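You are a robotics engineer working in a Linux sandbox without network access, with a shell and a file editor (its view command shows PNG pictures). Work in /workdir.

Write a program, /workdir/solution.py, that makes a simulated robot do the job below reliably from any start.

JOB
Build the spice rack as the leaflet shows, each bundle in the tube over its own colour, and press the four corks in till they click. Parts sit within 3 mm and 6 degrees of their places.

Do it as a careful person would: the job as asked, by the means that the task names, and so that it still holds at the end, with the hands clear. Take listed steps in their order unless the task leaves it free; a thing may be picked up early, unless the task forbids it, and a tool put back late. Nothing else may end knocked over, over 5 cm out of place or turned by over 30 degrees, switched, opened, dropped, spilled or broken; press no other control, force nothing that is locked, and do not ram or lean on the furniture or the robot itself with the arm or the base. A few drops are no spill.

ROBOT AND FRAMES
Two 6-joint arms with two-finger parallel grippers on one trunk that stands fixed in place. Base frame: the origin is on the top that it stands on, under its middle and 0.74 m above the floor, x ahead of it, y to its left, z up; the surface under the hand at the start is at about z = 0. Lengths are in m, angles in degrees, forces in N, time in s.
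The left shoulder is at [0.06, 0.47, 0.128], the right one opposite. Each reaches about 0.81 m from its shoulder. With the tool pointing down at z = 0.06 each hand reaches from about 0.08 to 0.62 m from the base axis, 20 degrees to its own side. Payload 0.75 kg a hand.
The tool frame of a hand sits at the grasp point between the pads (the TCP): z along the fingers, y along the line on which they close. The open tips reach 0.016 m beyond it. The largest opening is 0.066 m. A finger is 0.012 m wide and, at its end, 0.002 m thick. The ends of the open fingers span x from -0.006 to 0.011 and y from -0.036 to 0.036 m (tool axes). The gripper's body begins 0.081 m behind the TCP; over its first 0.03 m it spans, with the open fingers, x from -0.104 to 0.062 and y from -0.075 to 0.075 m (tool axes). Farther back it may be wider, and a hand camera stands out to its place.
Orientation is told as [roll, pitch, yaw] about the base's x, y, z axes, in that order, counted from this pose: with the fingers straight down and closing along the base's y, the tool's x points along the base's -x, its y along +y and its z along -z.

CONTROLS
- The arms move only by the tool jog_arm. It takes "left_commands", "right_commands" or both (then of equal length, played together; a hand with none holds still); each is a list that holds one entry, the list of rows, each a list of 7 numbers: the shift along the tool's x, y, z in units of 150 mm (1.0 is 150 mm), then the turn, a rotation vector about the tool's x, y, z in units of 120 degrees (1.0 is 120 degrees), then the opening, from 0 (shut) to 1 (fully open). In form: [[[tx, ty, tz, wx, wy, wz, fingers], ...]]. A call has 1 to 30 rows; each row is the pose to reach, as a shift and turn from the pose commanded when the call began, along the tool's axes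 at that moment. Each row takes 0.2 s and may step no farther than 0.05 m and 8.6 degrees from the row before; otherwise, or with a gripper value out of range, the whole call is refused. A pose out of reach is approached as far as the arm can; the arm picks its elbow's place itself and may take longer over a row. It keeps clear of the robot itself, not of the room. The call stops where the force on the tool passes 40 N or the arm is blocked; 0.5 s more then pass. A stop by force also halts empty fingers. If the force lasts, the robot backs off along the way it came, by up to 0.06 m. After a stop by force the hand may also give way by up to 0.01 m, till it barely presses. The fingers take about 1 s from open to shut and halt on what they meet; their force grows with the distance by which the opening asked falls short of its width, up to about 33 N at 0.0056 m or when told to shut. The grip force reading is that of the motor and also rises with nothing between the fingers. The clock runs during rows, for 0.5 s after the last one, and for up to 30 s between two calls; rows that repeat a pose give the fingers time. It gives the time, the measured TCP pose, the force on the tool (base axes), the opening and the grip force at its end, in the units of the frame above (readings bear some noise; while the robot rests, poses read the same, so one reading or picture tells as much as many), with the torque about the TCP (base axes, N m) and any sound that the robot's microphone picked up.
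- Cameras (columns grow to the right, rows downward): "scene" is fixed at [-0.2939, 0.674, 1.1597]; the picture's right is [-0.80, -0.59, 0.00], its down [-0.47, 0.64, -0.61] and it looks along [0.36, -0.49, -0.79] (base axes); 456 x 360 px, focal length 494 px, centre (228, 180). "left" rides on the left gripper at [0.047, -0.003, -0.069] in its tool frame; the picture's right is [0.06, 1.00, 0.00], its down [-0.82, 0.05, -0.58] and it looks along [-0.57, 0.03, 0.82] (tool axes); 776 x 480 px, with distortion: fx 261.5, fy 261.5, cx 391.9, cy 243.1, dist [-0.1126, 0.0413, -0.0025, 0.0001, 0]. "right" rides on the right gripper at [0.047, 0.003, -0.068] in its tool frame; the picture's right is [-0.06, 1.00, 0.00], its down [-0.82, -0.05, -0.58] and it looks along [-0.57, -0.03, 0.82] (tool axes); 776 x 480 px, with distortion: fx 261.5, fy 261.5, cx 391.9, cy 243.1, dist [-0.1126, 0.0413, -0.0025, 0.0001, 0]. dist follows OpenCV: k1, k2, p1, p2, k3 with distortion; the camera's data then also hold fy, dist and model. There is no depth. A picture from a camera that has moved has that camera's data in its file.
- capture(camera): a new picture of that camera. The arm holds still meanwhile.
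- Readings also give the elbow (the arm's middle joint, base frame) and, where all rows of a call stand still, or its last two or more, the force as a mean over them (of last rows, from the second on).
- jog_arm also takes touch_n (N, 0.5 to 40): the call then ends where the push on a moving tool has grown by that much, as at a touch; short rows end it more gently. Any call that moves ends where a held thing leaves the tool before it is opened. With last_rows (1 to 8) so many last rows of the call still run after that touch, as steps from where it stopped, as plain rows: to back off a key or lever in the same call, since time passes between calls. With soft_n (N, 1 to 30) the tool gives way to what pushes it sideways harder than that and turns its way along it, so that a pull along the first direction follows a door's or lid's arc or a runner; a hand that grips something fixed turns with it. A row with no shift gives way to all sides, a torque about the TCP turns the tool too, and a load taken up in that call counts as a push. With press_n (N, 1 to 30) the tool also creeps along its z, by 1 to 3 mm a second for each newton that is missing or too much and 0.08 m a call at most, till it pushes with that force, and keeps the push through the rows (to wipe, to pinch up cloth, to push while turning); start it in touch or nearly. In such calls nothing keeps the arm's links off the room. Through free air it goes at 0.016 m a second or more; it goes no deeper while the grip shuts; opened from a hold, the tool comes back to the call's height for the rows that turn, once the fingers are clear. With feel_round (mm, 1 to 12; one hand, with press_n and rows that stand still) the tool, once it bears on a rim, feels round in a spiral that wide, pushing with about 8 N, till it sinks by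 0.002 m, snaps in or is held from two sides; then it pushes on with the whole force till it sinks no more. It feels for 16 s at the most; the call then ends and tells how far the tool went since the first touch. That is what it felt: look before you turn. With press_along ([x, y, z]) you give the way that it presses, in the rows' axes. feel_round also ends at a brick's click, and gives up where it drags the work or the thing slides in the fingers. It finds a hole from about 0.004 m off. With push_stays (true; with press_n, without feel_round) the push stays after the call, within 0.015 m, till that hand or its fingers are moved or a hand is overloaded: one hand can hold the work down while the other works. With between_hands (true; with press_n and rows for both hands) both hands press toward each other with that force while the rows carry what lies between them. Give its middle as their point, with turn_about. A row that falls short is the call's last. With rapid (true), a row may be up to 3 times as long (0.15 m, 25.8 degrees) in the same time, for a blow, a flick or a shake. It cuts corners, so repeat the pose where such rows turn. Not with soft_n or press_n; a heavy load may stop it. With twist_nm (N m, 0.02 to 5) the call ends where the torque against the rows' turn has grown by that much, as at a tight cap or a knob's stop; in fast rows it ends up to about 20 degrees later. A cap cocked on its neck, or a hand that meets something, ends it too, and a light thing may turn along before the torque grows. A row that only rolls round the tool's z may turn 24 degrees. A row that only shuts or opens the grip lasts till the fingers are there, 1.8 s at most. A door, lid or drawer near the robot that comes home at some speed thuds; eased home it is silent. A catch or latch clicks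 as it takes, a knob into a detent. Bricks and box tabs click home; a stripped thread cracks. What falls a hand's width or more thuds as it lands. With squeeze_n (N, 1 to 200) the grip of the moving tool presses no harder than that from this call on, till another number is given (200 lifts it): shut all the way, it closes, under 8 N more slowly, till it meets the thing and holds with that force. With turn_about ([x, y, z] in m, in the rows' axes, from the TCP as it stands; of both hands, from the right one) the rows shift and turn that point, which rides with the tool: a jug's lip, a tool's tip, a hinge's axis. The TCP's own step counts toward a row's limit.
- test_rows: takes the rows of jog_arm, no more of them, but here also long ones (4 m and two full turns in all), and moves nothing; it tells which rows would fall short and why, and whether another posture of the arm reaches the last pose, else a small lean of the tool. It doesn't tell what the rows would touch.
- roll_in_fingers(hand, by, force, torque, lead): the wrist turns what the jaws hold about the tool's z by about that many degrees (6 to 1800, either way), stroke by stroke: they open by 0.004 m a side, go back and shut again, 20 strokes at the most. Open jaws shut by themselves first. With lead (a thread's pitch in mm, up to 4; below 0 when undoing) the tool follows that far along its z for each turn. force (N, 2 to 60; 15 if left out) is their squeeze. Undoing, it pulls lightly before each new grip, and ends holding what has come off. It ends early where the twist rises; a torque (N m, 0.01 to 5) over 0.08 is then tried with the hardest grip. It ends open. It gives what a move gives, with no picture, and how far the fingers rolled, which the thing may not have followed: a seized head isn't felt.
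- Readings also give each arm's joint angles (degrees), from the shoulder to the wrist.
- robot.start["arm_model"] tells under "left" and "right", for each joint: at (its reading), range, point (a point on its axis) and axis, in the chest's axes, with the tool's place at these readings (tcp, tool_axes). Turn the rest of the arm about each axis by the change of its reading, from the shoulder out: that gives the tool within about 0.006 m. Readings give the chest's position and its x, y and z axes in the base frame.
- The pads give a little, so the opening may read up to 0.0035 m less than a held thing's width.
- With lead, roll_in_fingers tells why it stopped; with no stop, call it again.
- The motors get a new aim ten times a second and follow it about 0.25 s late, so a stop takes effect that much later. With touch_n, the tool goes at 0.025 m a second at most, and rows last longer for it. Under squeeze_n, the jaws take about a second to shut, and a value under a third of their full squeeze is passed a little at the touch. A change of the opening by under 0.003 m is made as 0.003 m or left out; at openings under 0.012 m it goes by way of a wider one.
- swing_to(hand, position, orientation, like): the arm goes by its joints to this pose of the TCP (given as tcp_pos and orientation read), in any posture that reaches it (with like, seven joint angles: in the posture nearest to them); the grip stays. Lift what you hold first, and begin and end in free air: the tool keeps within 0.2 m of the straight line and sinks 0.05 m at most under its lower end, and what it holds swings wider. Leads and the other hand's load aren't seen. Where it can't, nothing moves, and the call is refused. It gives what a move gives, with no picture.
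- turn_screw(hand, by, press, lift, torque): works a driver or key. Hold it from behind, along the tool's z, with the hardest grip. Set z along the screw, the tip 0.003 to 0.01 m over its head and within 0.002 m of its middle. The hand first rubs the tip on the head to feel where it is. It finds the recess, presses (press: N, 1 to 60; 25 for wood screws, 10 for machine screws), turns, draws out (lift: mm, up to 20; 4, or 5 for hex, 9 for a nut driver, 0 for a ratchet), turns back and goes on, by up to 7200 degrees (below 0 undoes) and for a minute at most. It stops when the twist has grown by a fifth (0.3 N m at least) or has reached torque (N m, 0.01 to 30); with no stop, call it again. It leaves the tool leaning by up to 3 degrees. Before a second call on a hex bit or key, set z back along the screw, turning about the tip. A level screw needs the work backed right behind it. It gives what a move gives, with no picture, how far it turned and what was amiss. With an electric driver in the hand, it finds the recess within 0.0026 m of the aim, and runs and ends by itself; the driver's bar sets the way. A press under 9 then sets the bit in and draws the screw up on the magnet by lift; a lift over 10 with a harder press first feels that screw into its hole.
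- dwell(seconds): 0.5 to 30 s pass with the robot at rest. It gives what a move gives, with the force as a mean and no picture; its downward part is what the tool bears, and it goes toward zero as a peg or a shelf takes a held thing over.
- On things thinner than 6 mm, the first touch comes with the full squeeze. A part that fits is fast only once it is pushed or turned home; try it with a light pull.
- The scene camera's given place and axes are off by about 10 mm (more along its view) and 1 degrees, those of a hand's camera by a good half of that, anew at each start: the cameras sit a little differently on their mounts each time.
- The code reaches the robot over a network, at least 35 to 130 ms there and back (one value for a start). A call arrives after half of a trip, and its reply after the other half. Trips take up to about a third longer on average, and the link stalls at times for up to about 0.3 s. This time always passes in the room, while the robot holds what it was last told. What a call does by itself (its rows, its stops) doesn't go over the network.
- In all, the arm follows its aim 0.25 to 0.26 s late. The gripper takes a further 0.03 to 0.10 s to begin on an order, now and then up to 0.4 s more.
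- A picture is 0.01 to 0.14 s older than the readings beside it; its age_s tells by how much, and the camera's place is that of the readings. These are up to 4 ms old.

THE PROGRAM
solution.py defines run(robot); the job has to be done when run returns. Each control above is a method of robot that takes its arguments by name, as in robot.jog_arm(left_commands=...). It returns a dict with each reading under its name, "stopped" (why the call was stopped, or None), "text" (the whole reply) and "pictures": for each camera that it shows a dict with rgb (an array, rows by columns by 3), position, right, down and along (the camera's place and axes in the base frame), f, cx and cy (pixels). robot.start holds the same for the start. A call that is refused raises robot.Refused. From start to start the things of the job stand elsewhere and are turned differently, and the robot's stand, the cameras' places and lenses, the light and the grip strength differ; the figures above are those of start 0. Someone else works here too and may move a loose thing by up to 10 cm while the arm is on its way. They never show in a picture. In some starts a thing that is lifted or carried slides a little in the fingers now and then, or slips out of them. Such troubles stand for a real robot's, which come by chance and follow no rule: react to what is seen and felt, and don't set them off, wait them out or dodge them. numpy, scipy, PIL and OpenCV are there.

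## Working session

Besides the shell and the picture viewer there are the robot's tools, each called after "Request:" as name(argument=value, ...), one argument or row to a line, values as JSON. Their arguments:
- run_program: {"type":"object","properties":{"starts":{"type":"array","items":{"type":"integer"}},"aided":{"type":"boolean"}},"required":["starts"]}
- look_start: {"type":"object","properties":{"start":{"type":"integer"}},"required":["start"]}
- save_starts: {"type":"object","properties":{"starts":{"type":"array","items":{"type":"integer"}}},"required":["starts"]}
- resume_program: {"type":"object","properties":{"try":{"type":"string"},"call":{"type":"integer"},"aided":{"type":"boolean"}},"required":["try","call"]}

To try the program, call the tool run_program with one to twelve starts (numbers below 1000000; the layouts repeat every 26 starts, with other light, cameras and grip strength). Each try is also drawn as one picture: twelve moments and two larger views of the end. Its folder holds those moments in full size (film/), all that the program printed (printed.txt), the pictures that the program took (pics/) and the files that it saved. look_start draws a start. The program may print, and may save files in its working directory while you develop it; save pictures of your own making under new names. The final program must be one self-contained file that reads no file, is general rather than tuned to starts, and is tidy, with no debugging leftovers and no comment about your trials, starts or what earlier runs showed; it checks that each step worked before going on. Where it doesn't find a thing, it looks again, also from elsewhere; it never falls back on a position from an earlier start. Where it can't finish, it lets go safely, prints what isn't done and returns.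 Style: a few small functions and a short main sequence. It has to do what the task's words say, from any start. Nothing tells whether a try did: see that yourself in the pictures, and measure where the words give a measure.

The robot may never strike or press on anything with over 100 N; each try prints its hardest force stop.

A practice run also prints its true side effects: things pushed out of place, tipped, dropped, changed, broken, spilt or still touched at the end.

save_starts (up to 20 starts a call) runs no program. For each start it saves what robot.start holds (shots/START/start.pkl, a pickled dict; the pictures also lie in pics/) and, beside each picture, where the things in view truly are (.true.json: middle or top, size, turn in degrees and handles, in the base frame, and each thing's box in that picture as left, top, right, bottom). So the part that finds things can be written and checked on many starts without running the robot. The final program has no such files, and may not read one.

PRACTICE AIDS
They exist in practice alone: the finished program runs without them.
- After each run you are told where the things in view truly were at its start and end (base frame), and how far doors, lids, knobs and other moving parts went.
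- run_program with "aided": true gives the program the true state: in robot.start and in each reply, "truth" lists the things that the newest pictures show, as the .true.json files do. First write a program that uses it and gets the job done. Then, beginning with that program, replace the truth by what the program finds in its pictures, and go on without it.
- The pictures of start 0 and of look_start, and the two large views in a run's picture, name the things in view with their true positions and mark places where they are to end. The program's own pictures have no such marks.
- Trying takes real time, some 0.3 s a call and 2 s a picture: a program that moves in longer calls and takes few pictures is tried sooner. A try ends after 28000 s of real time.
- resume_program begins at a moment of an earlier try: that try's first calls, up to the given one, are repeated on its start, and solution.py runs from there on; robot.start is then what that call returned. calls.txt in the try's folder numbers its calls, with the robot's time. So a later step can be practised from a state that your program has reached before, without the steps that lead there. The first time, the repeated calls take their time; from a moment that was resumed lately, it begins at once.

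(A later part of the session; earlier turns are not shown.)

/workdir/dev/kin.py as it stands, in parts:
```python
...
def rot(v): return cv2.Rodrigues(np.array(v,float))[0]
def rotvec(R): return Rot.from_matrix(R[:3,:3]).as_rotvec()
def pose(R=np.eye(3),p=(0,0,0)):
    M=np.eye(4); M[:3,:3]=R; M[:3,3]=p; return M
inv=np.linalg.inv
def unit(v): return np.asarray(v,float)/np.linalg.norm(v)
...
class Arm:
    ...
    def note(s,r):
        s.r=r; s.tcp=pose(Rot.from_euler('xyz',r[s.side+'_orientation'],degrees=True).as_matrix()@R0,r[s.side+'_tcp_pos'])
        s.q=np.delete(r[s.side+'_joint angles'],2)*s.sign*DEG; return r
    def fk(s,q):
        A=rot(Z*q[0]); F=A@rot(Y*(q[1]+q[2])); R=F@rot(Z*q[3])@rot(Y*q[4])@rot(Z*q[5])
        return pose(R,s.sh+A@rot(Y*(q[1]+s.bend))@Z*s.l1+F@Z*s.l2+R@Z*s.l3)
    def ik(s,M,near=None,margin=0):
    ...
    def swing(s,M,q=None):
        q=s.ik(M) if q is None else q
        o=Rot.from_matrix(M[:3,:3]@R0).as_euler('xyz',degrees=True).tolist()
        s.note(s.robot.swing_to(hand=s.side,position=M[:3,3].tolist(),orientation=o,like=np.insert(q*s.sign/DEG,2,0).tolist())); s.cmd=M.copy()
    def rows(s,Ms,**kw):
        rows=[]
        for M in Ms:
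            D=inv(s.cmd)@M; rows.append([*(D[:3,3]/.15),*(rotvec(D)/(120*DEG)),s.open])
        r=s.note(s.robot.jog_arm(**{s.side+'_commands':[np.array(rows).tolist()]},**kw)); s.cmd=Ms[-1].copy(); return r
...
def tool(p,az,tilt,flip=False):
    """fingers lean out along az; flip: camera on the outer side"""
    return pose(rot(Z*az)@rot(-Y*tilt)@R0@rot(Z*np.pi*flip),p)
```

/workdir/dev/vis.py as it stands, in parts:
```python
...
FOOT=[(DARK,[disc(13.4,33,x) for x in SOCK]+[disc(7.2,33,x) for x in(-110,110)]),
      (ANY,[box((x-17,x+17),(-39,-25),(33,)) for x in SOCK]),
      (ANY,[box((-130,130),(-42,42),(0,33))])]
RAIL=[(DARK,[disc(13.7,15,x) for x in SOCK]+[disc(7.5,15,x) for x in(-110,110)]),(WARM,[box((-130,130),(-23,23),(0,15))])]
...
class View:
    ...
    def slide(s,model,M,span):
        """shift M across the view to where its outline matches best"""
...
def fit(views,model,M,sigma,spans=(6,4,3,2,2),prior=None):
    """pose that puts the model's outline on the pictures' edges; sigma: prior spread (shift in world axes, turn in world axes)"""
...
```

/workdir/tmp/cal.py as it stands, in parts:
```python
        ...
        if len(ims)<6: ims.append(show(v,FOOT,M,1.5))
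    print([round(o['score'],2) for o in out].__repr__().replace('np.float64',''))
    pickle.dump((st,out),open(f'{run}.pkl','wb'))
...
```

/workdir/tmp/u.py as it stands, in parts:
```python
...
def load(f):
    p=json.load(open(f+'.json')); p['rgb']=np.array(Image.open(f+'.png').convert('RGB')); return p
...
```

```bash
cd /workdir/tmp; sed -i 's/(-42,42),(0,33))/(-42,42),(3,33))/' ../dev/vis.py; python3 cal.py >/dev/null; cat > cal3.py <<'E'
import sys,pickle,time; sys.path.insert(0,'../dev')
from vis import *
from scipy.optimize import least_squares
np.set_printoptions(precision=2,suppress=True,linewidth=200)
def X6(x): return pose(rot(x[3:6]),x[:3])
for run in ['006_start3','006_start7']:
  st,out=pickle.load(open(f'{run}.pkl','rb'))
  for h in('left','right'):
    a=Arm(None,h,st); D=[o for o in out if o['side']==h and o['tag']=='cal' and o['score']>.8]
    H0=inv(D[0]['tcp'])@D[0]['C0']
    # error of tool pose in tool frame, after best hand-eye + base
    def pred(x,o,mode):
        q=o['q']; dq=x[12:18].copy(); T=a.fk(q)
        if mode>=1: dq+=x[18:24]*q
        M=X6(x[6:12]*[1,1,0,0,0,1])@a.fk(q+dq)@H0@X6(x[:6]); return M
    for mode in(0,1):
        def res(x):
            r=[]
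            for o in D:
                C=pred(x,o,mode); Mp=C@inv(o['C0'])  # true<-believed
                Ft=o['C']@inv(o['C0'])@o['M']; M=inv(Mp)@Ft
                r+=list((M-o['M'])[:3,3]*1000)+list(rotvec(M@inv(o['M']))/DEG*2)
            return np.r_[r,x[:6]/[.006,.006,.008,.01,.01,.01],x[6:12]/[.0005,.0005,1,1,1,.006],x[12:]/.05]
        s=least_squares(res,np.zeros(24),x_scale=1e-3); r=s.fun[:6*len(D)].reshape(-1,6); x=s.x
        print(run,h,mode,'rms',r.std(0)*[1,1,1,.5,.5,.5],'he',x[:3]*1000,x[3:6]/DEG,'off',x[12:18]/DEG,'gain%',x[18:]*100)
    J=[o for o in out if o['side']==h and o['tag']!='cal']
    for A,B in zip(J[::2],J[1::2]):
        # relative motion of the foot in the camera, read vs seen
        print('   ',A['tag'],'dq',(B['q']-A['q'])/DEG,'unexplained',(B['M']-A['M'])[:3,3]*1000,rotvec(B['M']@inv(A['M']))/DEG)
E
python3 cal3.py
```

```text
006_start3 left 0 rms [0.15 0.19 0.19 0.14 0.17 0.04] he [ 1.87 -1.6   3.1 ] [ 0.11 -0.13 -0.08] off [ 0.12 -0.2   0.29 -1.41 -1.27  0.64] gain% [0. 0. 0. 0. 0. 0.]
006_start3 left 1 rms [0.16 0.17 0.15 0.14 0.17 0.05] he [ 1.94 -1.7   3.15] [ 0.09 -0.13 -0.08] off [ 0.17 -0.29  0.07 -1.41 -1.35  0.61] gain% [ 0.07  0.48  0.26  0.1   0.16 -0.01]
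    j0 dq [-5.29  0.15 -0.09 -0.   -0.07  0.01] unexplained [0.45 0.25 1.09] [-0.03 -0.01 -0.01]
    j1 dq [-0.24 -3.27 -0.33  0.15  0.51 -0.16] unexplained [ 0.02  0.54 -0.03] [-0.05  0.17  0.07]
    j2 dq [ 0.08  0.13 -5.7   0.08  0.5   0.2 ] unexplained [-0.41  1.12 -0.34] [-0.05 -0.01  0.11]
    j3 dq [-0.08  0.1  -0.56 -5.54  0.21 -0.1 ] unexplained [ 0.09  0.95 -0.04] [ 0.12  0.02 -0.12]
    j4 dq [ 0.04 -0.01 -0.4   0.19 -4.95  0.17] unexplained [-0.8   0.78 -0.19] [-0.01  0.13 -0.01]
    j5 dq [-0.04  0.01  0.03 -0.02  0.14 -5.27] unexplained [-0.19 -0.07 -0.01] [-0.01  0.04 -0.01]
006_start3 right 0 rms [0.15 0.2  0.24 0.05 0.11 0.07] he [-0.36  1.27 -4.79] [-0.72 -0.49 -0.12] off [ 0.98  0.19 -0.   -2.44 -0.78  4.48] gain% [0. 0. 0. 0. 0. 0.]
006_start3 right 1 rms [0.13 0.14 0.16 0.05 0.1  0.07] he [-0.18  0.84 -4.31] [-0.72 -0.5  -0.14] off [ 0.68  0.25 -0.59 -2.43 -0.66  4.31] gain% [ 0.54  0.16  0.4   0.06  0.07 -0.11]
    j0 dq [-5.13 -0.15 -0.07 -0.3  -0.24  0.14] unexplained [-0.72 -2.32  2.46] [ 0.18 -0.14  0.05]
    j1 dq [-0.03 -4.04  0.76 -0.04 -0.06  0.01] unexplained [-1.09 -0.31 -0.1 ] [-0.17 -0.33  0.15]
    j2 dq [-0.02  0.23 -5.86 -0.02  0.16  0.06] unexplained [ 0.81 -0.86  0.74] [-0.32 -0.37  0.28]
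    j3 dq [-0.02  0.01 -0.2  -5.45  0.12 -0.15] unexplained [-0.78 -2.59  0.18] [-0.43  0.26 -0.15]
    j4 dq [ 0.09  0.09 -0.44 -0.27 -4.58  0.16] unexplained [ 2.06 -0.72  0.63] [-0.24 -0.35  0.04]
    j5 dq [-0.03  0.   -0.07 -0.    0.18 -4.68] unexplained [-0.41  0.07  0.17] [-0.04 -0.    0.  ]
006_start7 left 0 rms [0.28 0.41 0.41 0.11 0.09 0.09] he [1.41 0.55 1.93] [-0.23 -0.09  0.07] off [ 1.18 -0.57  0.11 -2.6   1.39  2.97] gain% [0. 0. 0. 0. 0. 0.]
006_start7 left 1 rms [0.24 0.29 0.31 0.07 0.08 0.12] he [1.41 0.61 2.37] [-0.2  -0.13  0.04] off [ 1.79 -0.97  1.07 -2.7   1.51  2.97] gain% [ 0.71  0.22 -0.53 -0.03 -0.33 -0.1 ]
    j0 dq [-5.27  0.18 -0.35  0.03 -0.04 -0.26] unexplained [-2.18  0.23  1.38] [-0.18  0.03 -0.11]
    j1 dq [-0.15 -3.29 -0.15  0.18  0.27 -0.19] unexplained [ 0.98 -0.52  0.57] [-0.07  0.1   0.1 ]
    j2 dq [-0.03  0.05 -4.75 -0.03 -0.09  0.06] unexplained [-0.19 -0.89  0.27] [0.05 0.32 0.19]
    j3 dq [ 0.06  0.14 -0.11 -5.65 -0.12  0.14] unexplained [-0.99  1.38 -0.61] [0.09 0.21 0.17]
    j4 dq [ 0.01 -0.01  0.12  0.07 -5.31 -0.06] unexplained [-1.44 -0.71 -0.19] [-0.04  0.29 -0.03]
    j5 dq [ 0.03  0.05 -0.01  0.12  0.06 -5.23] unexplained [ 0.03 -0.15 -0.16] [-0.02 -0.02 -0.01]
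006_start7 right 0 rms [0.21 0.38 0.38 0.52 0.15 0.09] he [ 0.81 -6.79 -0.02] [ 0.16 -0.42 -0.5 ] off [ 0.34 -0.24  0.27 -1.16 -0.08 -4.04] gain% [0. 0. 0. 0. 0. 0.]
006_start7 right 1 rms [0.17 0.38 0.36 0.5  0.13 0.13] he [ 0.8  -6.59 -0.4 ] [ 0.14 -0.47 -0.54] off [ 0.33 -0.21 -0.11 -1.12 -0.26 -4.11] gain% [-0.    0.35  0.37  0.56  0.34 -0.1 ]
    j0 dq [-5.45 -0.31  0.15  0.09 -0.05 -0.18] unexplained [2.33 5.68 1.2 ] [ 2.61 -0.07 -0.17]
    j1 dq [ 0.08 -3.45  0.07 -0.   -0.06  0.21] unexplained [-1.7   0.43  0.56] [-0.27  0.12  0.1 ]
    j2 dq [-0.   -0.03 -5.32 -0.17 -0.   -0.18] unexplained [-3.23  0.85  1.04] [-1.12  0.09 -0.03]
    j3 dq [-0.03  0.06 -0.25 -5.16  0.14  0.11] unexplained [0.62 2.32 0.51] [ 0.53 -0.16 -0.02]
    j4 dq [ 0.05  0.14 -0.38 -0.18 -5.3   0.22] unexplained [-2.23  0.71  0.62] [ 0.02  0.14 -0.02]
    j5 dq [-0.01  0.04 -0.06 -0.28 -0.04 -5.2 ] unexplained [-0.67 -0.06  0.06] [-0.31  0.09  0.1 ]
```

```bash
cd /workdir/tmp; cat > cal4.py <<'E'
import sys,pickle,time; sys.path.insert(0,'../dev')
from vis import *
from scipy.optimize import least_squares
np.set_printoptions(precision=2,suppress=True,linewidth=200)
def X6(x): return pose(rot(x[3:6]),x[:3])
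for run in ['006_start3','006_start7']:
  st,out=pickle.load(open(f'{run}.pkl','rb'))
  for h in('left','right'):
    a=Arm(None,h,st); D=[o for o in out if o['side']==h and o['tag']=='cal' and o['score']>.8]; J=[o for o in out if o['side']==h and o['tag']!='cal']
    Hs=[inv(o['tcp'])@o['C0'] for o in D+J]; H0=pose(Rot.from_matrix([H[:3,:3] for H in Hs]).mean().as_matrix(),np.mean([H[:3,3] for H in Hs],0))
    print(run,h,'H0',H0[:3,3]*1000,np.round(rotvec(H0),4).tolist(),'spread',np.std([H[:3,3] for H in Hs],0)*1000,np.std([rotvec(inv(H0)@H) for H in Hs],0)/DEG)
    for src in('tcp','pic'):
        for o in D+J: o['qq']=o['q'] if src=='tcp' else a.ik(o['C0']@inv(H0),o['q'])
        def err(x,o):
            C=X6(x[6:12]*[1,1,0,0,0,1])@a.fk(o['qq']+x[12:18])@H0@X6(x[:6]); Ft=o['C']@inv(o['C0'])@o['M']; M=C@inv(o['C'])@Ft
            return np.r_[(M-Ft)[:3,3]*1000,rotvec(M@inv(Ft))/DEG*2]
        def res(x): return np.r_[np.ravel([err(x,o) for o in D]),x[:6]/[.006,.006,.008,.01,.01,.01],x[6:12]/[.0005,.0005,1,1,1,.006],x[12:]/.05]
        x=least_squares(res,np.zeros(18),x_scale=1e-3,loss='soft_l1',f_scale=.5).x
        print(' ',src,'train',np.std([err(x,o) for o in D],0),'test',np.sqrt(np.mean([err(x,o)**2 for o in J],0)))
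        if src=='pic':
            for A,B in zip(J[::2],J[1::2]): print('      ',A['tag'],err(x,A)[:3],err(x,B)[:3])
E
python3 cal4.py
```

```text
006_start3 left H0 [ 46.52  -3.07 -67.17] [-0.4902, -0.4615, 1.4607] spread [0.9  0.34 0.37] [0.06 0.05 0.04]
  tcp train [0.15 0.2  0.17 0.28 0.34 0.09] test [0.18 0.28 0.19 0.15 0.22 0.07]
  pic train [0.23 0.27 0.15 0.29 0.34 0.09] test [0.3  0.45 0.28 0.04 0.13 0.13]
       j0 [ 0.46  0.19 -0.22] [ 0.07  0.25 -0.05]
       j1 [ 0.15  0.69 -0.53] [ 0.03  0.33 -0.22]
       j2 [ 0.37  0.36 -0.22] [ 0.21  0.64 -0.33]
       j3 [ 0.22  0.06 -0.34] [ 0.3   0.42 -0.19]
       j4 [ 0.51  0.11 -0.24] [ 0.23  0.78 -0.19]
       j5 [ 0.33  0.46 -0.29] [ 0.26  0.42 -0.29]
006_start3 right H0 [ 47.25   2.92 -68.4 ] [-0.4682, -0.4979, 1.5756] spread [0.62 0.25 0.23] [0.06 0.05 0.06]
  tcp train [0.15 0.2  0.24 0.08 0.21 0.15] test [0.15 0.15 0.18 0.11 0.4  0.06]
  pic train [0.18 0.2  0.27 0.11 0.26 0.08] test [0.3  0.21 0.23 0.11 0.36 0.07]
       j0 [ 0.17 -0.04 -0.01] [ 0.63 -0.26  0.32]
       j1 [0.07 0.06 0.33] [ 0.24 -0.18  0.28]
       j2 [ 0.4  -0.28  0.17] [ 0.15 -0.26  0.39]
       j3 [ 0.29 -0.11 -0.18] [ 0.16 -0.14  0.2 ]
       j4 [ 0.42 -0.24 -0.12] [ 0.31 -0.2   0.18]
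       j5 [ 0.15 -0.37 -0.  ] [-0.1  -0.13  0.2 ]
006_start7 left H0 [ 46.55  -2.89 -67.5 ] [-0.4922, -0.4615, 1.4585] spread [0.82 0.26 0.31] [0.08 0.09 0.09]
  tcp train [0.25 0.41 0.36 0.24 0.24 0.18] test [0.22 1.03 0.29 0.2  0.73 0.24]
  pic train [0.33 0.43 0.43 0.25 0.24 0.24] test [0.29 0.68 0.43 0.17 0.65 0.19]
       j0 [ 0.19 -0.71  0.64] [-0.74 -0.58  0.42]
       j1 [ 0.31 -0.56  0.39] [ 0.23 -0.75  0.54]
       j2 [ 0.18 -0.38 -0.12] [ 0.21 -0.44  0.33]
       j3 [ 0.01 -0.6   0.57] [-0.27 -1.08  0.33]
       j4 [-0.14 -0.79  0.46] [ 0.13 -0.72  0.47]
       j5 [ 0.2  -0.52  0.41] [ 0.17 -0.77  0.26]
006_start7 right H0 [ 47.29   2.63 -68.42] [-0.4695, -0.4966, 1.575] spread [0.35 0.34 0.24] [0.14 0.06 0.06]
  tcp train [0.17 0.38 0.4  1.12 0.3  0.14] test [0.25 0.62 0.16 1.53 0.29 0.18]
  pic train [0.25 0.48 0.48 1.09 0.33 0.21] test [0.25 0.62 0.28 1.52 0.4  0.15]
       j0 [-0.09 -0.65 -0.06] [-0.35  1.23 -0.79]
       j1 [-0.02 -0.49 -0.1 ] [-0.03 -0.61  0.13]
       j2 [-0.52 -0.03 -0.43] [-0.18 -0.44  0.23]
       j3 [-0.47 -0.56 -0.01] [-0.2  -0.45 -0.06]
       j4 [-0.06 -0.56 -0.28] [ 0.17 -0.4  -0.06]
       j5 [ 0.01 -0.4  -0.02] [-0.16 -0.87  0.01]
```

```bash
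cd /workdir; cat > solution.py <<'E'
import sys,pickle; sys.path.insert(0,'/workdir/dev')
from kin import *
def run(robot):
    L=Arm(robot,'left'); L.swing(tool([.25,.38,.25],0,0))
    a=Arm(robot,'right'); q0=a.ik(tool([.3,-.1,.25],.6,.8)); a.swing(a.fk(q0),q0); LOG=[]
    def go(tag,qs):
        a.rows([a.fk(q) for q in qs]); LOG.append((tag,qs[-1].copy(),a.ik(a.tcp),a.q.copy(),a.r['time_s']))
    s=np.array([1,1,-1,1,-1,1])*DEG
    for rep in range(2):
        for i in list(range(45))+list(range(45,0,-1)): go('fine',[q0+s*.1*i])
    for n in (1,5):
      for rep in range(2):
        for i in range(8):
            go('back',[q0-s*3]); go(f'app{n}',[q0+s*(-3+(3+.15*i)*(k+1)/n) for k in range(n)])
    for i in range(4): go('rest',[a.ik(a.cmd)]*10)
    for rep in range(2):
      for i in range(8):
        go('dither',[q0+s*.15*i+np.array([.4,2.,1.,.7,.8,.7])*DEG*(-1)**(k//2)*(1-k//2/5) for k in range(11)])
    pickle.dump(LOG,open('log.pkl','wb'))
E
```

```text
(no output)
```

Request:
run_program(
  starts=[3],
)

```text
start 3: the program crashed; ended at 151 s after 192 calls; force stops 0; side effects: none; picture: runs/007_start3/film.png
truly, at the start (base frame, m): basalt foot middle [0.31, 0.018, 0.017], turned -108.0 degrees; rack post middle [0.298, 0.305, 0.011], turned 0.0 degrees; rack post middle [0.275, -0.362, 0.011], turned -91.0 degrees; rack rail middle [0.209, 0.329, 0.008], turned -93.0 degrees; spice tube middle [0.265, -0.28, 0.013], turned 90.0 degrees; spice tube middle [0.265, -0.24, 0.013], turned 90.0 degrees; spice tube middle [0.201, -0.174, 0.013], turned 83.0 degrees; spice tube middle [0.469, -0.279, 0.013], turned 98.0 degrees; vanilla bundle middle [0.249, -0.325, 0.008], turned 88.0 degrees; cinnamon bundle middle [0.421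, -0.173, 0.008], turned 102.0 degrees; lemongrass bundle middle [0.435, -0.23, 0.008], turned 90.0 degrees; vetiver bundle middle [0.418, -0.335, 0.008], turned 84.0 degrees; tube cork middle [0.396, -0.433, 0.013], turned 91.0 degrees; tube cork middle [0.543, -0.347, 0.013], turned 114.0 degrees; tube cork middle [0.381, 0.214, 0.013], turned 44.0 degrees; tube cork middle [0.448, -0.078, 0.013], turned 174.0 degrees
truly, at the end (base frame, m): basalt foot middle [0.31, 0.018, 0.017], turned -108.0 degrees; rack post middle [0.298, 0.305, 0.011], turned 0.0 degrees; rack post middle [0.275, -0.362, 0.011], turned -91.0 degrees; rack rail middle [0.209, 0.329, 0.008], turned -93.0 degrees; spice tube middle [0.265, -0.28, 0.013], turned 90.0 degrees; spice tube middle [0.265, -0.24, 0.013], turned 90.0 degrees; spice tube middle [0.201, -0.174, 0.013], turned 83.0 degrees; spice tube middle [0.469, -0.279, 0.013], turned 98.0 degrees; vanilla bundle middle [0.249, -0.325, 0.008], turned 88.0 degrees; cinnamon bundle middle [0.421, -0.173, 0.008], turned 102.0 degrees; lemongrass bundle middle [0.435, -0.23, 0.008], turned 90.0 degrees; vetiver bundle middle [0.418, -0.335, 0.008], turned 84.0 degrees; tube cork middle [0.396, -0.433, 0.013], turned 91.0 degrees; tube cork middle [0.543, -0.347, 0.013], turned 114.0 degrees; tube cork middle [0.381, 0.214, 0.013], turned 44.0 degrees; tube cork middle [0.448, -0.078, 0.013], turned 174.0 degrees
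Traceback (most recent call last):
  File "solution.py", line 14, in run
    go('back',[q0-s*3]); go(f'app{n}',[q0+s*(-3+(3+.15*i)*(k+1)/n) for k in range(n)])
                         ~~^^^^^^^^^^^^^^^^^^^^^^^^^^^^^^^^^^^^^^^^^^^^^^^^^^^^^^^^^^^
  File "solution.py", line 7, in go
    a.rows([a.fk(q) for q in qs]); LOG.append((tag,qs[-1].copy(),a.ik(a.tcp),a.q.copy(),a.r['time_s']))
    ~~~~~~^^^^^^^^^^^^^^^^^^^^^^^
  File "/workdir/dev/kin.py", line 46, in rows
    r=s.note(s.robot.jog_arm(**{s.side+'_commands':[np.array(rows).tolist()]},**kw)); s.cmd=Ms[-1].copy(); return r
             ~~~~~~~~~~~~~~~^^^^^^^^^^^^^^^^^^^^^^^^^^^^^^^^^^^^^^^^^^^^^^^^^^^^^^^
Refused: row 1 steps farther than a row can; nothing moved
```

```bash
cd /workdir/tmp; python3 -c "import matplotlib; print(matplotlib.__version__)"; cat > fr2.py <<'E'
import pickle,glob,numpy as np,cv2
from PIL import Image
np.set_printoptions(precision=2,suppress=True,linewidth=200)
L=pickle.load(open(sorted(glob.glob('../runs/*_start3'))[-1]+'/log.pkl','rb'))
F=[l for l in L if l[0]=='fine']; c=np.degrees([l[1] for l in F]); q=np.degrees([l[2] for l in F])
im=np.full((800,1200,3),255,np.uint8)
for j in range(6):
    x=(c[:,j]-c[:,j].min())*70+30+400*(j%3); y=380+400*(j//3)-(q[:,j]-q[:,j].min())*70
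    for i in range(1,len(x)): cv2.line(im,(int(x[i-1]),int(y[i-1])),(int(x[i]),int(y[i])),(255,0,0) if i<90 else (0,0,255),1,cv2.LINE_AA)
Image.fromarray(im).save('m.png')
for t in('app1','app5','rest','dither'):
    print(t); print(np.degrees([l[1]-l[2] for l in L if l[0]==t]).T)
E
python3 fr2.py
```

```text
Traceback (most recent call last):
  File "<string>", line 1, in <module>
    import matplotlib; print(matplotlib.__version__)
    ^^^^^^^^^^^^^^^^^
ModuleNotFoundError: No module named 'matplotlib'
Traceback (most recent call last):
  File "/workdir/tmp/fr2.py", line 4, in <module>
    L=pickle.load(open(sorted(glob.glob('../runs/*_start3'))[-1]+'/log.pkl','rb'))
                  ~~~~^^^^^^^^^^^^^^^^^^^^^^^^^^^^^^^^^^^^^^^^^^^^^^^^^^^^^^^^^^^
FileNotFoundError: [Errno 2] No such file or directory: '../runs/007_start3/log.pkl'
```

View /workdir/tmp/m.png

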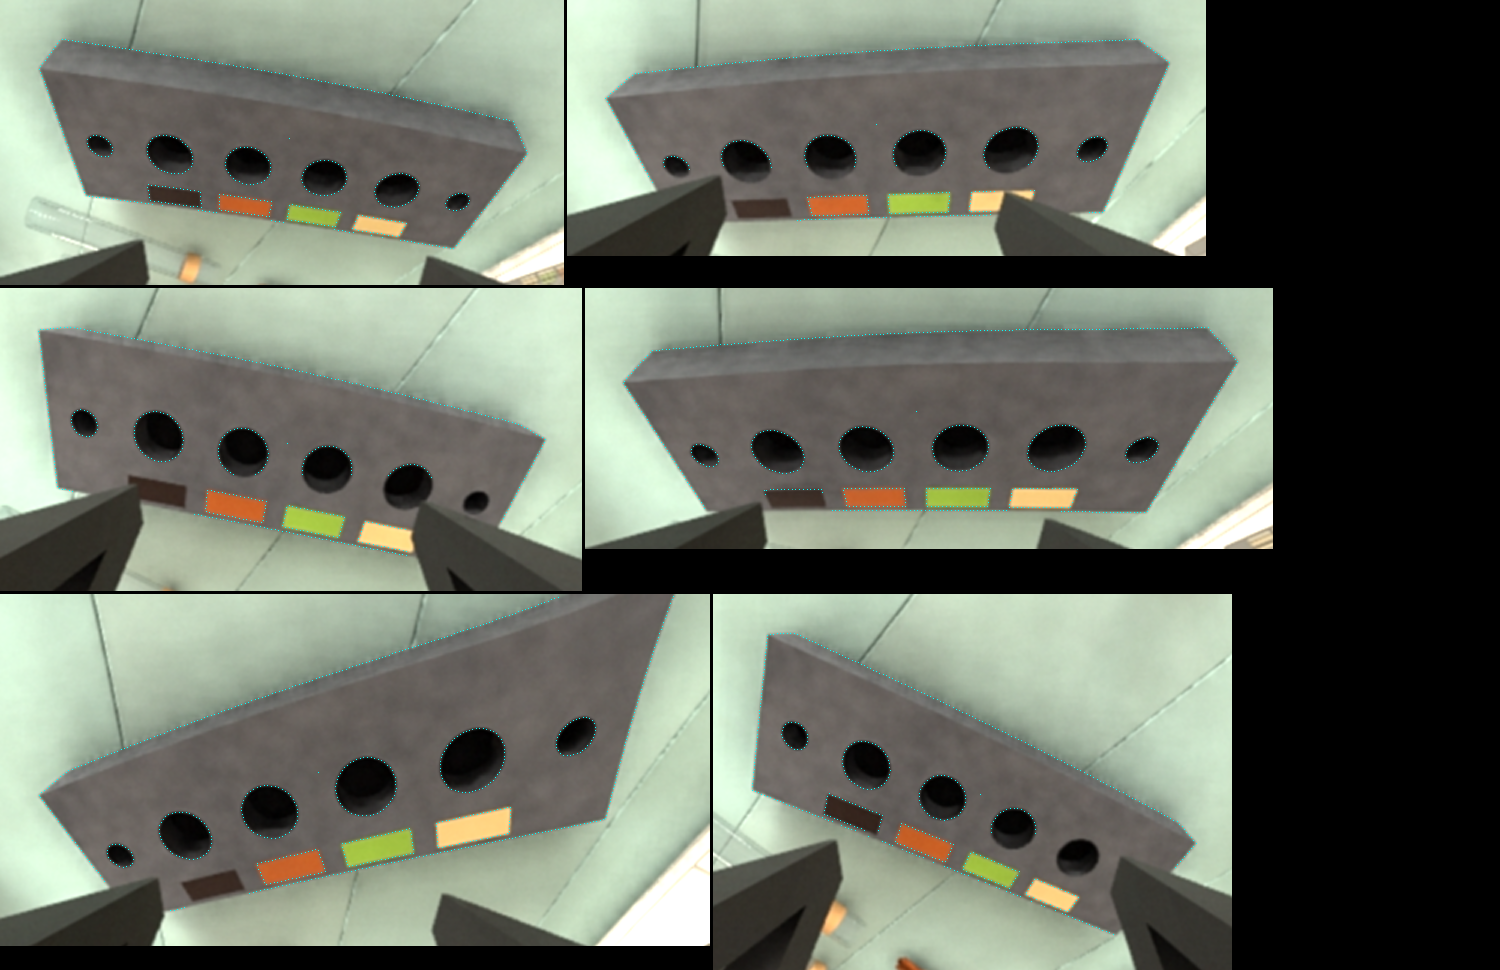

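```bash
cd /workdir; sed -i 's/for n in (1,5):/for n in (2,8):/; s/go(.back.,\[q0-s\*3\])/go("back",[q0-s*1,q0-s*3])/' solution.py; sed -i "s/'app1','app5'/'app2','app8'/" tmp/fr2.py; sed -i 's/np.array(\[.4,2.,1.,.7,.8,.7\])/np.array([.4,1.8,-1.,.7,-.8,.7])/' solution.py
```

```text
(no output)
```

Request:
run_program(
  starts=[3],
  aided=true,
)

```text
start 3: the program ran to its end; ended at 282 s after 266 calls; force stops 0; side effects: none; picture: runs/008_start3/film.png
truly, at the start (base frame, m): basalt foot middle [0.31, 0.018, 0.017], turned -108.0 degrees; rack post middle [0.298, 0.305, 0.011], turned 0.0 degrees; rack post middle [0.275, -0.362, 0.011], turned -91.0 degrees; rack rail middle [0.209, 0.329, 0.008], turned -93.0 degrees; spice tube middle [0.265, -0.28, 0.013], turned 90.0 degrees; spice tube middle [0.265, -0.24, 0.013], turned 90.0 degrees; spice tube middle [0.201, -0.174, 0.013], turned 83.0 degrees; spice tube middle [0.469, -0.279, 0.013], turned 98.0 degrees; vanilla bundle middle [0.249, -0.325, 0.008], turned 88.0 degrees; cinnamon bundle middle [0.421, -0.173, 0.008], turned 102.0 degrees; lemongrass bundle middle [0.435, -0.23, 0.008], turned 90.0 degrees; vetiver bundle middle [0.418, -0.335, 0.008], turned 84.0 degrees; tube cork middle [0.396, -0.433, 0.013], turned 91.0 degrees; tube cork middle [0.543, -0.347, 0.013], turned 114.0 degrees; tube cork middle [0.381, 0.214, 0.013], turned 44.0 degrees; tube cork middle [0.448, -0.078, 0.013], turned 174.0 degrees
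truly, at the end (base frame, m): basalt foot middle [0.31, 0.018, 0.017], turned -108.0 degrees; rack post middle [0.298, 0.305, 0.011], turned 0.0 degrees; rack post middle [0.275, -0.362, 0.011], turned -91.0 degrees; rack rail middle [0.209, 0.329, 0.008], turned -93.0 degrees; spice tube middle [0.265, -0.28, 0.013], turned 90.0 degrees; spice tube middle [0.265, -0.24, 0.013], turned 90.0 degrees; spice tube middle [0.201, -0.174, 0.013], turned 83.0 degrees; spice tube middle [0.469, -0.279, 0.013], turned 98.0 degrees; vanilla bundle middle [0.249, -0.325, 0.008], turned 88.0 degrees; cinnamon bundle middle [0.421, -0.173, 0.008], turned 102.0 degrees; lemongrass bundle middle [0.435, -0.23, 0.008], turned 90.0 degrees; vetiver bundle middle [0.418, -0.335, 0.008], turned 84.0 degrees; tube cork middle [0.396, -0.433, 0.013], turned 91.0 degrees; tube cork middle [0.543, -0.347, 0.013], turned 114.0 degrees; tube cork middle [0.381, 0.214, 0.013], turned 44.0 degrees; tube cork middle [0.448, -0.078, 0.013], turned 174.0 degrees
```

```bash
cd /workdir/tmp; python3 fr2.py
```

```text
app2
[[-0.25  0.19 -0.17  0.13  0.2  -0.18  0.06 -0.34 -0.02  0.03 -0.03  0.1  -0.21  0.23  0.06  0.12]
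 [ 0.01 -0.11 -0.2  -0.21  0.03 -0.18  0.06  0.07  0.1   0.34  0.54  0.36 -0.07 -0.59  0.32  0.04]
 [-1.15 -1.06 -0.69 -0.67 -1.17 -1.01 -1.21 -1.15 -1.1  -1.3  -1.54 -1.63 -0.64 -0.44 -1.76 -0.94]
 [ 0.71  0.14  0.62  0.01  0.06  0.55  0.48  0.46  0.41  0.07  0.27  0.5   0.21 -0.09  0.38  0.21]
 [-0.4  -0.37 -0.7  -0.55 -0.43 -0.34 -0.5  -0.56 -0.62 -0.58 -0.43 -0.3  -0.94 -0.48 -0.05 -0.46]
 [-0.6   0.11 -0.15  0.42 -0.02 -0.42 -0.39 -0.63 -0.32  0.2   0.07 -0.16  0.25  0.44 -0.15  0.09]]
app8
[[ 0.11 -0.18  0.1   0.26  0.36  0.4   0.12  0.33  0.29  0.19  0.19  0.33  0.01  0.1   0.14  0.21]
 [ 0.05 -0.18  0.05 -0.17 -0.19 -0.26 -0.   -0.08 -0.03 -0.06 -0.01 -0.23 -0.08  0.   -0.17 -0.21]
 [-0.94 -0.84 -1.14 -0.51 -0.47 -0.5  -0.8  -0.55 -0.84 -0.69 -0.79 -0.63 -0.7  -0.79 -0.57 -0.41]
 [-0.01  0.18 -0.11 -0.21 -0.46 -0.39 -0.05 -0.28 -0.24 -0.01 -0.28 -0.32 -0.01 -0.25  0.02 -0.38]
 [-0.56 -0.6  -0.31 -0.78 -0.62 -0.57 -0.65 -0.71 -0.41 -0.63 -0.68 -0.45 -0.52 -0.65 -0.64 -0.95]
 [ 0.12 -0.41  0.04  0.46  0.71  0.74  0.08  0.68  0.41  0.3   0.69  0.59  0.18  0.49  0.36  0.52]]
rest
[[ 0.03  0.07 -0.    0.02]
 [-0.25 -0.26 -0.29 -0.32]
 [-0.32 -0.28 -0.29 -0.26]
 [-0.23 -0.36 -0.18 -0.26]
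 [-0.51 -0.45 -0.38 -0.32]
 [ 0.31  0.44  0.26  0.4 ]]
dither
[[ 0.04 -0.04  0.07  0.01 -0.11  0.04  0.12  0.13 -0.08 -0.08  0.02  0.02  0.15  0.12 -0.12 -0.19]
 [-1.05 -0.96 -0.85 -0.97 -1.03 -0.92 -0.87 -0.8  -1.03 -0.9  -0.92 -0.64 -0.84 -0.9  -0.64 -1.  ]
 [-0.47 -0.41 -0.35 -0.16 -0.13 -0.62 -0.68 -0.21 -0.08 -0.41 -0.38 -0.59 -0.6  -0.45 -0.85 -0.56]
 [-0.13 -0.26 -0.43 -0.23 -0.18  0.   -0.32 -0.3  -0.23 -0.02 -0.21 -0.39 -0.35 -0.02 -0.06  0.35]
 [ 0.02 -0.25 -0.21 -0.33 -0.21 -0.04  0.06 -0.19 -0.42 -0.22 -0.11 -0.07  0.14  0.04 -0.06 -0.16]
 [-0.1   0.01  0.21 -0.23  0.21 -0.23  0.05  0.19 -0.09 -0.31  0.05  0.27  0.06 -0.3  -0.21 -0.77]]
```

View /workdir/tmp/m.png

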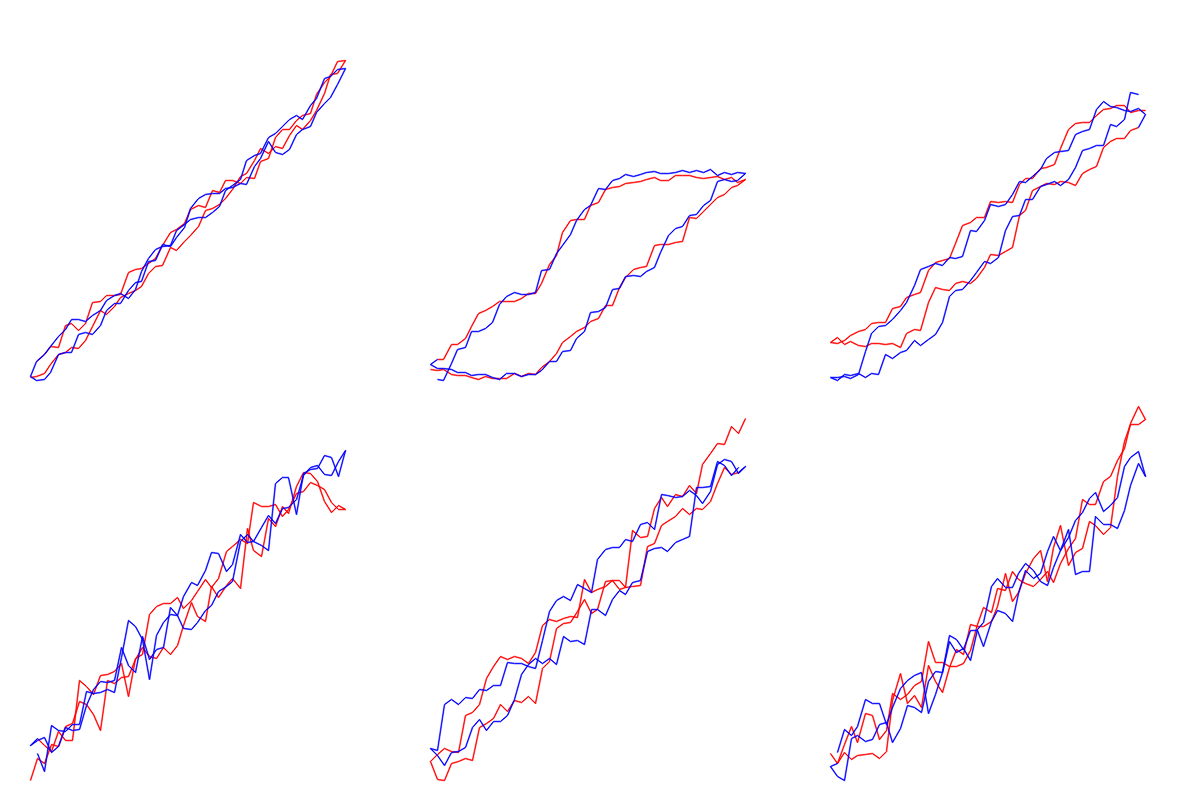

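```bash
cd /workdir/tmp; cat > fr3.py <<'E'
import pickle,glob,sys; sys.path.insert(0,'../dev')
from kin import *
np.set_printoptions(precision=2,suppress=True,linewidth=220)
L=pickle.load(open('../runs/008_start3/log.pkl','rb')); a=Arm(None,'right',pickle.load(open('../shots/3/start.pkl','rb')))
F=[l for l in L if l[0]=='fine']; c=np.degrees([l[1] for l in F]); q=np.degrees([l[2] for l in F]); qj=np.degrees([l[3] for l in F])
print(c[0],'ik-joint',(q-qj).std(0))
e=q-c
print((e[10:40]).T)
d=np.diff(e,axis=0); print('step sd',d.std(0)); print(np.corrcoef(d.T)); print('lag',[[round(np.corrcoef(d[k:,j],d[:-k,j])[0,1],2) for k in(1,2,3)] for j in range(6)])
P=np.array([np.r_[(a.fk(l[2])-a.fk(l[1]))[:3,3]*1000,rotvec(a.fk(l[2])@inv(a.fk(l[1])))/DEG] for l in F]); print(np.diff(P,axis=0).std(0)); print(np.corrcoef(np.diff(P,axis=0).T))
print(np.diff([l[4] for l in F])[:20])
E
python3 fr3.py | sed 's/np.float64//g'
```

```text
[ 67.15  -8.14 106.61 -32.9   45.64  48.5 ] ik-joint [0.04 0.04 0.05 0.07 0.06 0.08]
[[ 0.01 -0.15 -0.14 -0.11 -0.15 -0.21 -0.25 -0.16 -0.16 -0.25 -0.09 -0.24 -0.2  -0.23 -0.19 -0.06 -0.14 -0.18 -0.2  -0.17 -0.08 -0.14 -0.04  0.02 -0.15 -0.15 -0.27 -0.2  -0.15 -0.3 ]
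 [ 0.64  0.54  0.51  0.36  0.31  0.2   0.19  0.18  0.19  0.26  0.24  0.21  0.17  0.16  0.1   0.18  0.08  0.23  0.28  0.3   0.22  0.15  0.34  0.26  0.16  0.08 -0.    0.23  0.12  0.12]
 [ 0.83  0.84  0.67  0.53  0.6   0.69  0.64  0.74  0.76  0.59  0.71  0.8   0.91  0.78  0.89  0.92  0.97  0.81  0.69  0.77  0.85  0.83  0.61  0.69  0.74  0.72  0.79  0.68  0.78  0.87]
 [-0.36  0.26  0.1   0.09  0.    0.15  0.22 -0.   -0.14 -0.08 -0.28 -0.25 -0.06  0.16 -0.14 -0.3   0.09 -0.17 -0.09 -0.1  -0.33  0.42  0.01 -0.18  0.27  0.05  0.23  0.04  0.32  0.42]
 [ 0.46  0.38  0.61  0.55  0.27  0.35  0.54 -0.17  0.04  0.13  0.15  0.21  0.26  0.54  0.1   0.21  0.28  0.35  0.47  0.48  0.2   0.15  0.32  0.44  0.5   0.64  0.6   0.53  0.26  0.24]
 [ 0.38 -0.14 -0.13 -0.39  0.1  -0.22 -0.48 -0.22 -0.07 -0.24  0.09 -0.03 -0.14 -0.16 -0.05  0.32 -0.18 -0.15  0.02  0.13  0.15 -0.39 -0.    0.21 -0.47 -0.39 -0.42 -0.14 -0.29 -0.53]]
step sd [0.1  0.1  0.11 0.25 0.18 0.25]
[[ 1.    0.2  -0.06 -0.57  0.17  0.63]
 [ 0.2   1.   -0.63 -0.05  0.21  0.11]
 [-0.06 -0.63  1.   -0.17 -0.35  0.1 ]
 [-0.57 -0.05 -0.17  1.   -0.11 -0.77]
 [ 0.17  0.21 -0.35 -0.11  1.   -0.  ]
 [ 0.63  0.11  0.1  -0.77 -0.    1.  ]]
lag [[(-0.14), (-0.12), (-0.05)], [(0.27), (0.39), (0.26)], [(0.04), (-0.06), (0.02)], [(-0.26), (-0.15), (-0.06)], [(-0.2), (-0.13), (0.02)], [(-0.15), (-0.24), (-0.11)]]
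[0.55 0.68 0.66 0.19 0.15 0.14]
[[ 1.   -0.37  0.08 -0.2  -0.33 -0.36]
 [-0.37  1.    0.2   0.58  0.07  0.37]
 [ 0.08  0.2   1.    0.57 -0.35  0.08]
 [-0.2   0.58  0.57  1.    0.12  0.15]
 [-0.33  0.07 -0.35  0.12  1.   -0.04]
 [-0.36  0.37  0.08  0.15 -0.04  1.  ]]
[0.8 0.7 0.8 0.7 0.9 1.  0.7 0.8 0.7 0.8 0.8 0.7 0.8 0.9 0.7 0.8 0.9 0.7 0.8 0.8]
```

```bash
cd /workdir/tmp; cat > fr4.py <<'E'
import pickle,glob,sys; sys.path.insert(0,'../dev')
from kin import *
np.set_printoptions(precision=2,suppress=True,linewidth=220)
def jac(a,q):
    M=a.fk(q); return np.array([np.r_[(a.fk(q+e)-M)[:3,3],rotvec(a.fk(q+e)@inv(M))] for e in np.eye(6)*1e-6]).T/1e-6
for run in ['006_start3','006_start7']:
    st,L=pickle.load(open(f'../runs/{run}/log.pkl','rb'))
    for h in('left','right'):
        a=Arm(None,h,st); E=[];Tq=[]
        for l in L:
            if l['side']!=h: continue
            a.note(l['r']); q=a.ik(a.tcp); E.append(a.ik(l['cmd'])-q); Tq.append(jac(a,q).T@np.r_[l['r'][h+'_force'],l['r'][h+'_wrist_torque']])
        E,Tq=np.array(E),np.array(Tq); print(run,h)
        for j in range(6):
            p=np.polyfit(Tq[:,j],E[:,j],1); print('  ',j,f'k={-1/p[0]:.0f} off={p[1]/DEG:.2f} tau range {np.percentile(Tq[:,j],[5,95])} resid {np.std(E[:,j]-np.polyval(p,Tq[:,j]))/DEG:.2f} of {E[:,j].std()/DEG:.2f}')
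E
python3 fr4.py
```

```text
006_start3 left
   0 k=1230 off=0.06 tau range [-0.54  0.53] resid 0.11 of 0.11
   1 k=939 off=-0.75 tau range [-1.9   2.37] resid 0.53 of 0.53
   2 k=1717 off=-0.50 tau range [-3.76  5.33] resid 0.27 of 0.29
   3 k=19241 off=-0.02 tau range [-0.26  0.23] resid 0.18 of 0.18
   4 k=1760 off=0.02 tau range [-2.71  3.28] resid 0.26 of 0.27
   5 k=162 off=0.09 tau range [-0.04  0.05] resid 0.21 of 0.21
006_start3 right
   0 k=1755 off=-0.00 tau range [-0.72  0.53] resid 0.10 of 0.10
   1 k=-5323 off=-1.10 tau range [-2.13  2.44] resid 0.66 of 0.66
   2 k=1300 off=-0.39 tau range [-4.14  5.52] resid 0.30 of 0.34
   3 k=-2179 off=-0.06 tau range [-0.23  0.22] resid 0.15 of 0.15
   4 k=-25352 off=0.01 tau range [-3.06  3.51] resid 0.29 of 0.29
   5 k=20 off=0.02 tau range [-0.06  0.05] resid 0.22 of 0.24
006_start7 left
   0 k=646 off=-0.01 tau range [-0.48  0.65] resid 0.12 of 0.12
   1 k=548 off=-0.85 tau range [-2.14  2.25] resid 0.54 of 0.56
   2 k=726 off=-0.25 tau range [-3.66  5.69] resid 0.22 of 0.31
   3 k=643 off=0.05 tau range [-0.25  0.3 ] resid 0.19 of 0.19
   4 k=-1711 off=-0.00 tau range [-1.97  3.43] resid 0.22 of 0.22
   5 k=29 off=-0.07 tau range [-0.06  0.05] resid 0.19 of 0.20
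006_start7 right
   0 k=7475 off=0.01 tau range [-0.6   0.42] resid 0.10 of 0.10
   1 k=1792 off=-1.29 tau range [-1.95  2.44] resid 0.78 of 0.78
   2 k=1466 off=-0.28 tau range [-4.59  5.19] resid 0.25 of 0.28
   3 k=457 off=-0.02 tau range [-0.23  0.24] resid 0.16 of 0.16
   4 k=-6561 off=-0.04 tau range [-3.54  3.41] resid 0.26 of 0.26
   5 k=170 off=-0.04 tau range [-0.05  0.05] resid 0.18 of 0.18
```

```bash
cd /workdir/dev; cat > cal.py <<'E'
from vis import *
from scipy.optimize import least_squares
def twist(x): return pose(rot(x[3:6]),x[:3])
def flat(x,y,yaw,z=0): return pose(rot(Z*yaw),[x,y,z])
def mount(a,st):
    return inv(a.tcp)@View(st['pictures'][a.side]).C
def solve(A,obs,F):
    """obs: (side,q,camera-from-foot,cov in world,view pose)"""
    def res(x):
        F=flat(*x[:3]); r=[x[3:]/np.tile([.02,.02,.02,.06,.06,.06,.006,.006,.006,.01,.01,.01],2)]
        for h,q,M,cov,C in obs:
            a=A[h]; y=x[3:15] if h=='left' else x[15:]
            N=C@inv(a.fk(q+y[:6])@a.H0@twist(y[6:]))@F
            e=np.r_[(N-M)[:3,3],rotvec(N@inv(M))]
            r.append(np.linalg.solve(np.linalg.cholesky(4*cov+np.diag([2e-4]*3+[1e-3]*3)**2),e))
        return np.concatenate(r)
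    s=least_squares(res,np.r_[F[:2,3],np.arctan2(F[1,0],F[0,0]),np.zeros(24)],x_scale=1e-3,loss='soft_l1',f_scale=2); x=s.x
    for h,y in (('left',x[3:15]),('right',x[15:])): A[h].off=y[:6]; A[h].H=A[h].H0@twist(y[6:])
    return flat(*x[:3]),s.fun[24:].reshape(-1,6)
def darkmask(v):
    v.hidden=cv2.dilate(cv2.morphologyEx((v.rgb.max(2)<52).astype(np.uint8),cv2.MORPH_OPEN,np.ones((9,9))),np.ones((9,9))); v.hidden[:185]=0; return v
def calibrate(robot,A,F,log):
    obs=[]
    for h,a in A.items():
        a.H0=a.H=mount(a,robot.start); a.off=np.zeros(6)
    for h,a in A.items(): a.swing(tool([.25,a.sh[1]*.8,.25],0,0))
    for h,a in A.items():
        c=F[:3,3]; az0=np.arctan2(*(c-a.sh)[1::-1]); s=np.sign(az0)
        for daz,tilt,flip,dist in [(0,10,0,.24),(-35,25,0,.18),(35,25,0,.18),(0,40,0,.18),(-80,10,0,.2),(-100,10,1,.22),(-50,50,1,.18),(-20,25,1,.2)]:
            M=tool([0,0,0],az0+s*daz*DEG,tilt*DEG,flip); d=M[:3,:3]@rot(-Y*14*DEG)@Z
            M[:3,3]=c+[0,0,.033]-d*dist-M[:3,:3]@[.047,0,-.069]
            q=a.ik(M,np.zeros(6),.1)
            if q is None or M[2,3]<.09 or M[0,3]>.42: print('skip',h,daz,tilt); continue
            try: a.swing(M,q)
            except robot.Refused as e: print(e); continue
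            q=a.ik(a.tcp); r=a.snap(); v=darkmask(View(r['pictures'][h],a.fk(q+a.off)@a.H))
            M,sc,cov=max((fit([v],FOOT,v.slide(FOOT,pose(p=unit(F[:3,3]-v.C[:3,3])*k)@F,36),[.02]*3+[.07]*3,(10,8,6,4,3,2,2)) for k in(-.015,0,.015)),key=lambda t:t[1])
            print(h,daz,tilt,round(sc,2),np.round((M-F)[:3,3]*1000,1))
            if sc>.7: obs.append((h,q,M,cov,v.C)); F,res=solve(A,obs,F)
        a.swing(tool([.25,a.sh[1]*.8,.25],0,0))
    print(np.round(res,1)); print(F[:3,3],[(a.off/DEG,(inv(a.H0)@a.H)[:3,3]*1000) for a in A.values()])
    return F
E
cat > ../solution.py <<'E'
import sys,pickle; sys.path.insert(0,'/workdir/dev')
from cal import *
np.set_printoptions(precision=2,suppress=True,linewidth=170)
def run(robot):
    LOG=[]; A={h:Arm(robot,h) for h in ('left','right')}; L,R=A.values()
    f=[t for t in robot.start['truth'] if 'foot' in t['name']][0]
    F=calibrate(robot,A,flat(*f['centre'][:2],f['yaw']*DEG),LOG)
    def true(a): return a.fk(a.ik(a.tcp)+a.off)
    def snap(a,tag):
        r=a.snap(); LOG.append(dict(tag=tag,side=a.side,pic=r['pictures'][a.side],C=true(a)@a.H,T={h:true(b) for h,b in A.items()},w={h:b.r[h+'_width'] for h,b in A.items()},truth=r['truth']))
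    def go(a,M):
        q=a.ik(M,np.zeros(6))
        if q is None: print('no ik',M[:3,3]); return False
        try: a.swing(a.fk(q-a.off),q-a.off)
        except robot.Refused as e: print(e); return False
        return True
    def look(a,c,az,tilt,dist,tag,flip=0,off=14):
        M=tool([0,0,0],az*DEG,tilt*DEG,flip); d=M[:3,:3]@rot(-Y*off*DEG)@Z
        M[:3,3]=np.array(c)-d*dist-M[:3,:3]@[.047,0,-.069]
        if go(a,M): snap(a,tag)
    # gripper shape
    c=np.array([.25,.0,.16])
    for k,(az,tilt,roll) in enumerate([(60,90,0),(60,90,45),(60,90,90),(60,90,135),(60,90,-45),(60,90,-90),(60,50,0),(60,50,90)]):
        if k==0: look(L,c+[-.02,-.035,0],-30,15,.24,'bg')
        if go(R,tool(c,az*DEG,tilt*DEG)@pose(rot(Z*roll*DEG))): snap(L,'grip')
    go(R,tool([.25,-.38,.25],0,0))
    for w in (1,.7,.4,.2):
        for a in(L,R):
            a.open=w; a.rows([a.cmd]); snap(a,'own')
    for a in(L,R): a.open=1; a.rows([a.cmd])
    look(L,[.55,.05,.1],-10,30,.36,'leaf',off=25); look(L,[.55,.15,.1],-60,10,.3,'leaf',off=25); go(L,tool([.25,.38,.25],0,0))
    for t in robot.start['truth']:
        c=np.array(t['centre']); a=L if c[1]>.05 else R
        if 'post' in t['name']:
            for az,tilt in((0,0),(80,0),(-70 if a is L else 40,20)): look(a,c,az,tilt,.15,'post')
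            go(a,tool([.25,a.sh[1]*.8,.25],0,0))
        if 'cork' in t['name'] and c[1]>.2:
            for az,tilt in((0,0),(-20,30),(-70,30)): look(a,c,az,tilt,.125,'cork',off=25)
    go(L,tool([.25,.38,.25],0,0))
    for c,az in(([.27,-.2,0],90),([.27,-.26,0],90),([.27,-.24,0],0),([.33,-.2,0],40),([.42,-.18,0],90),([.42,-.27,0],90),([.42,-.24,0],20)): look(R,c,az,0,.17,'right')
    pickle.dump((robot.start,F,{h:(a.off,a.H,a.H0) for h,a in A.items()},LOG),open('log.pkl','wb'))
E
```

```text
(no output)
```

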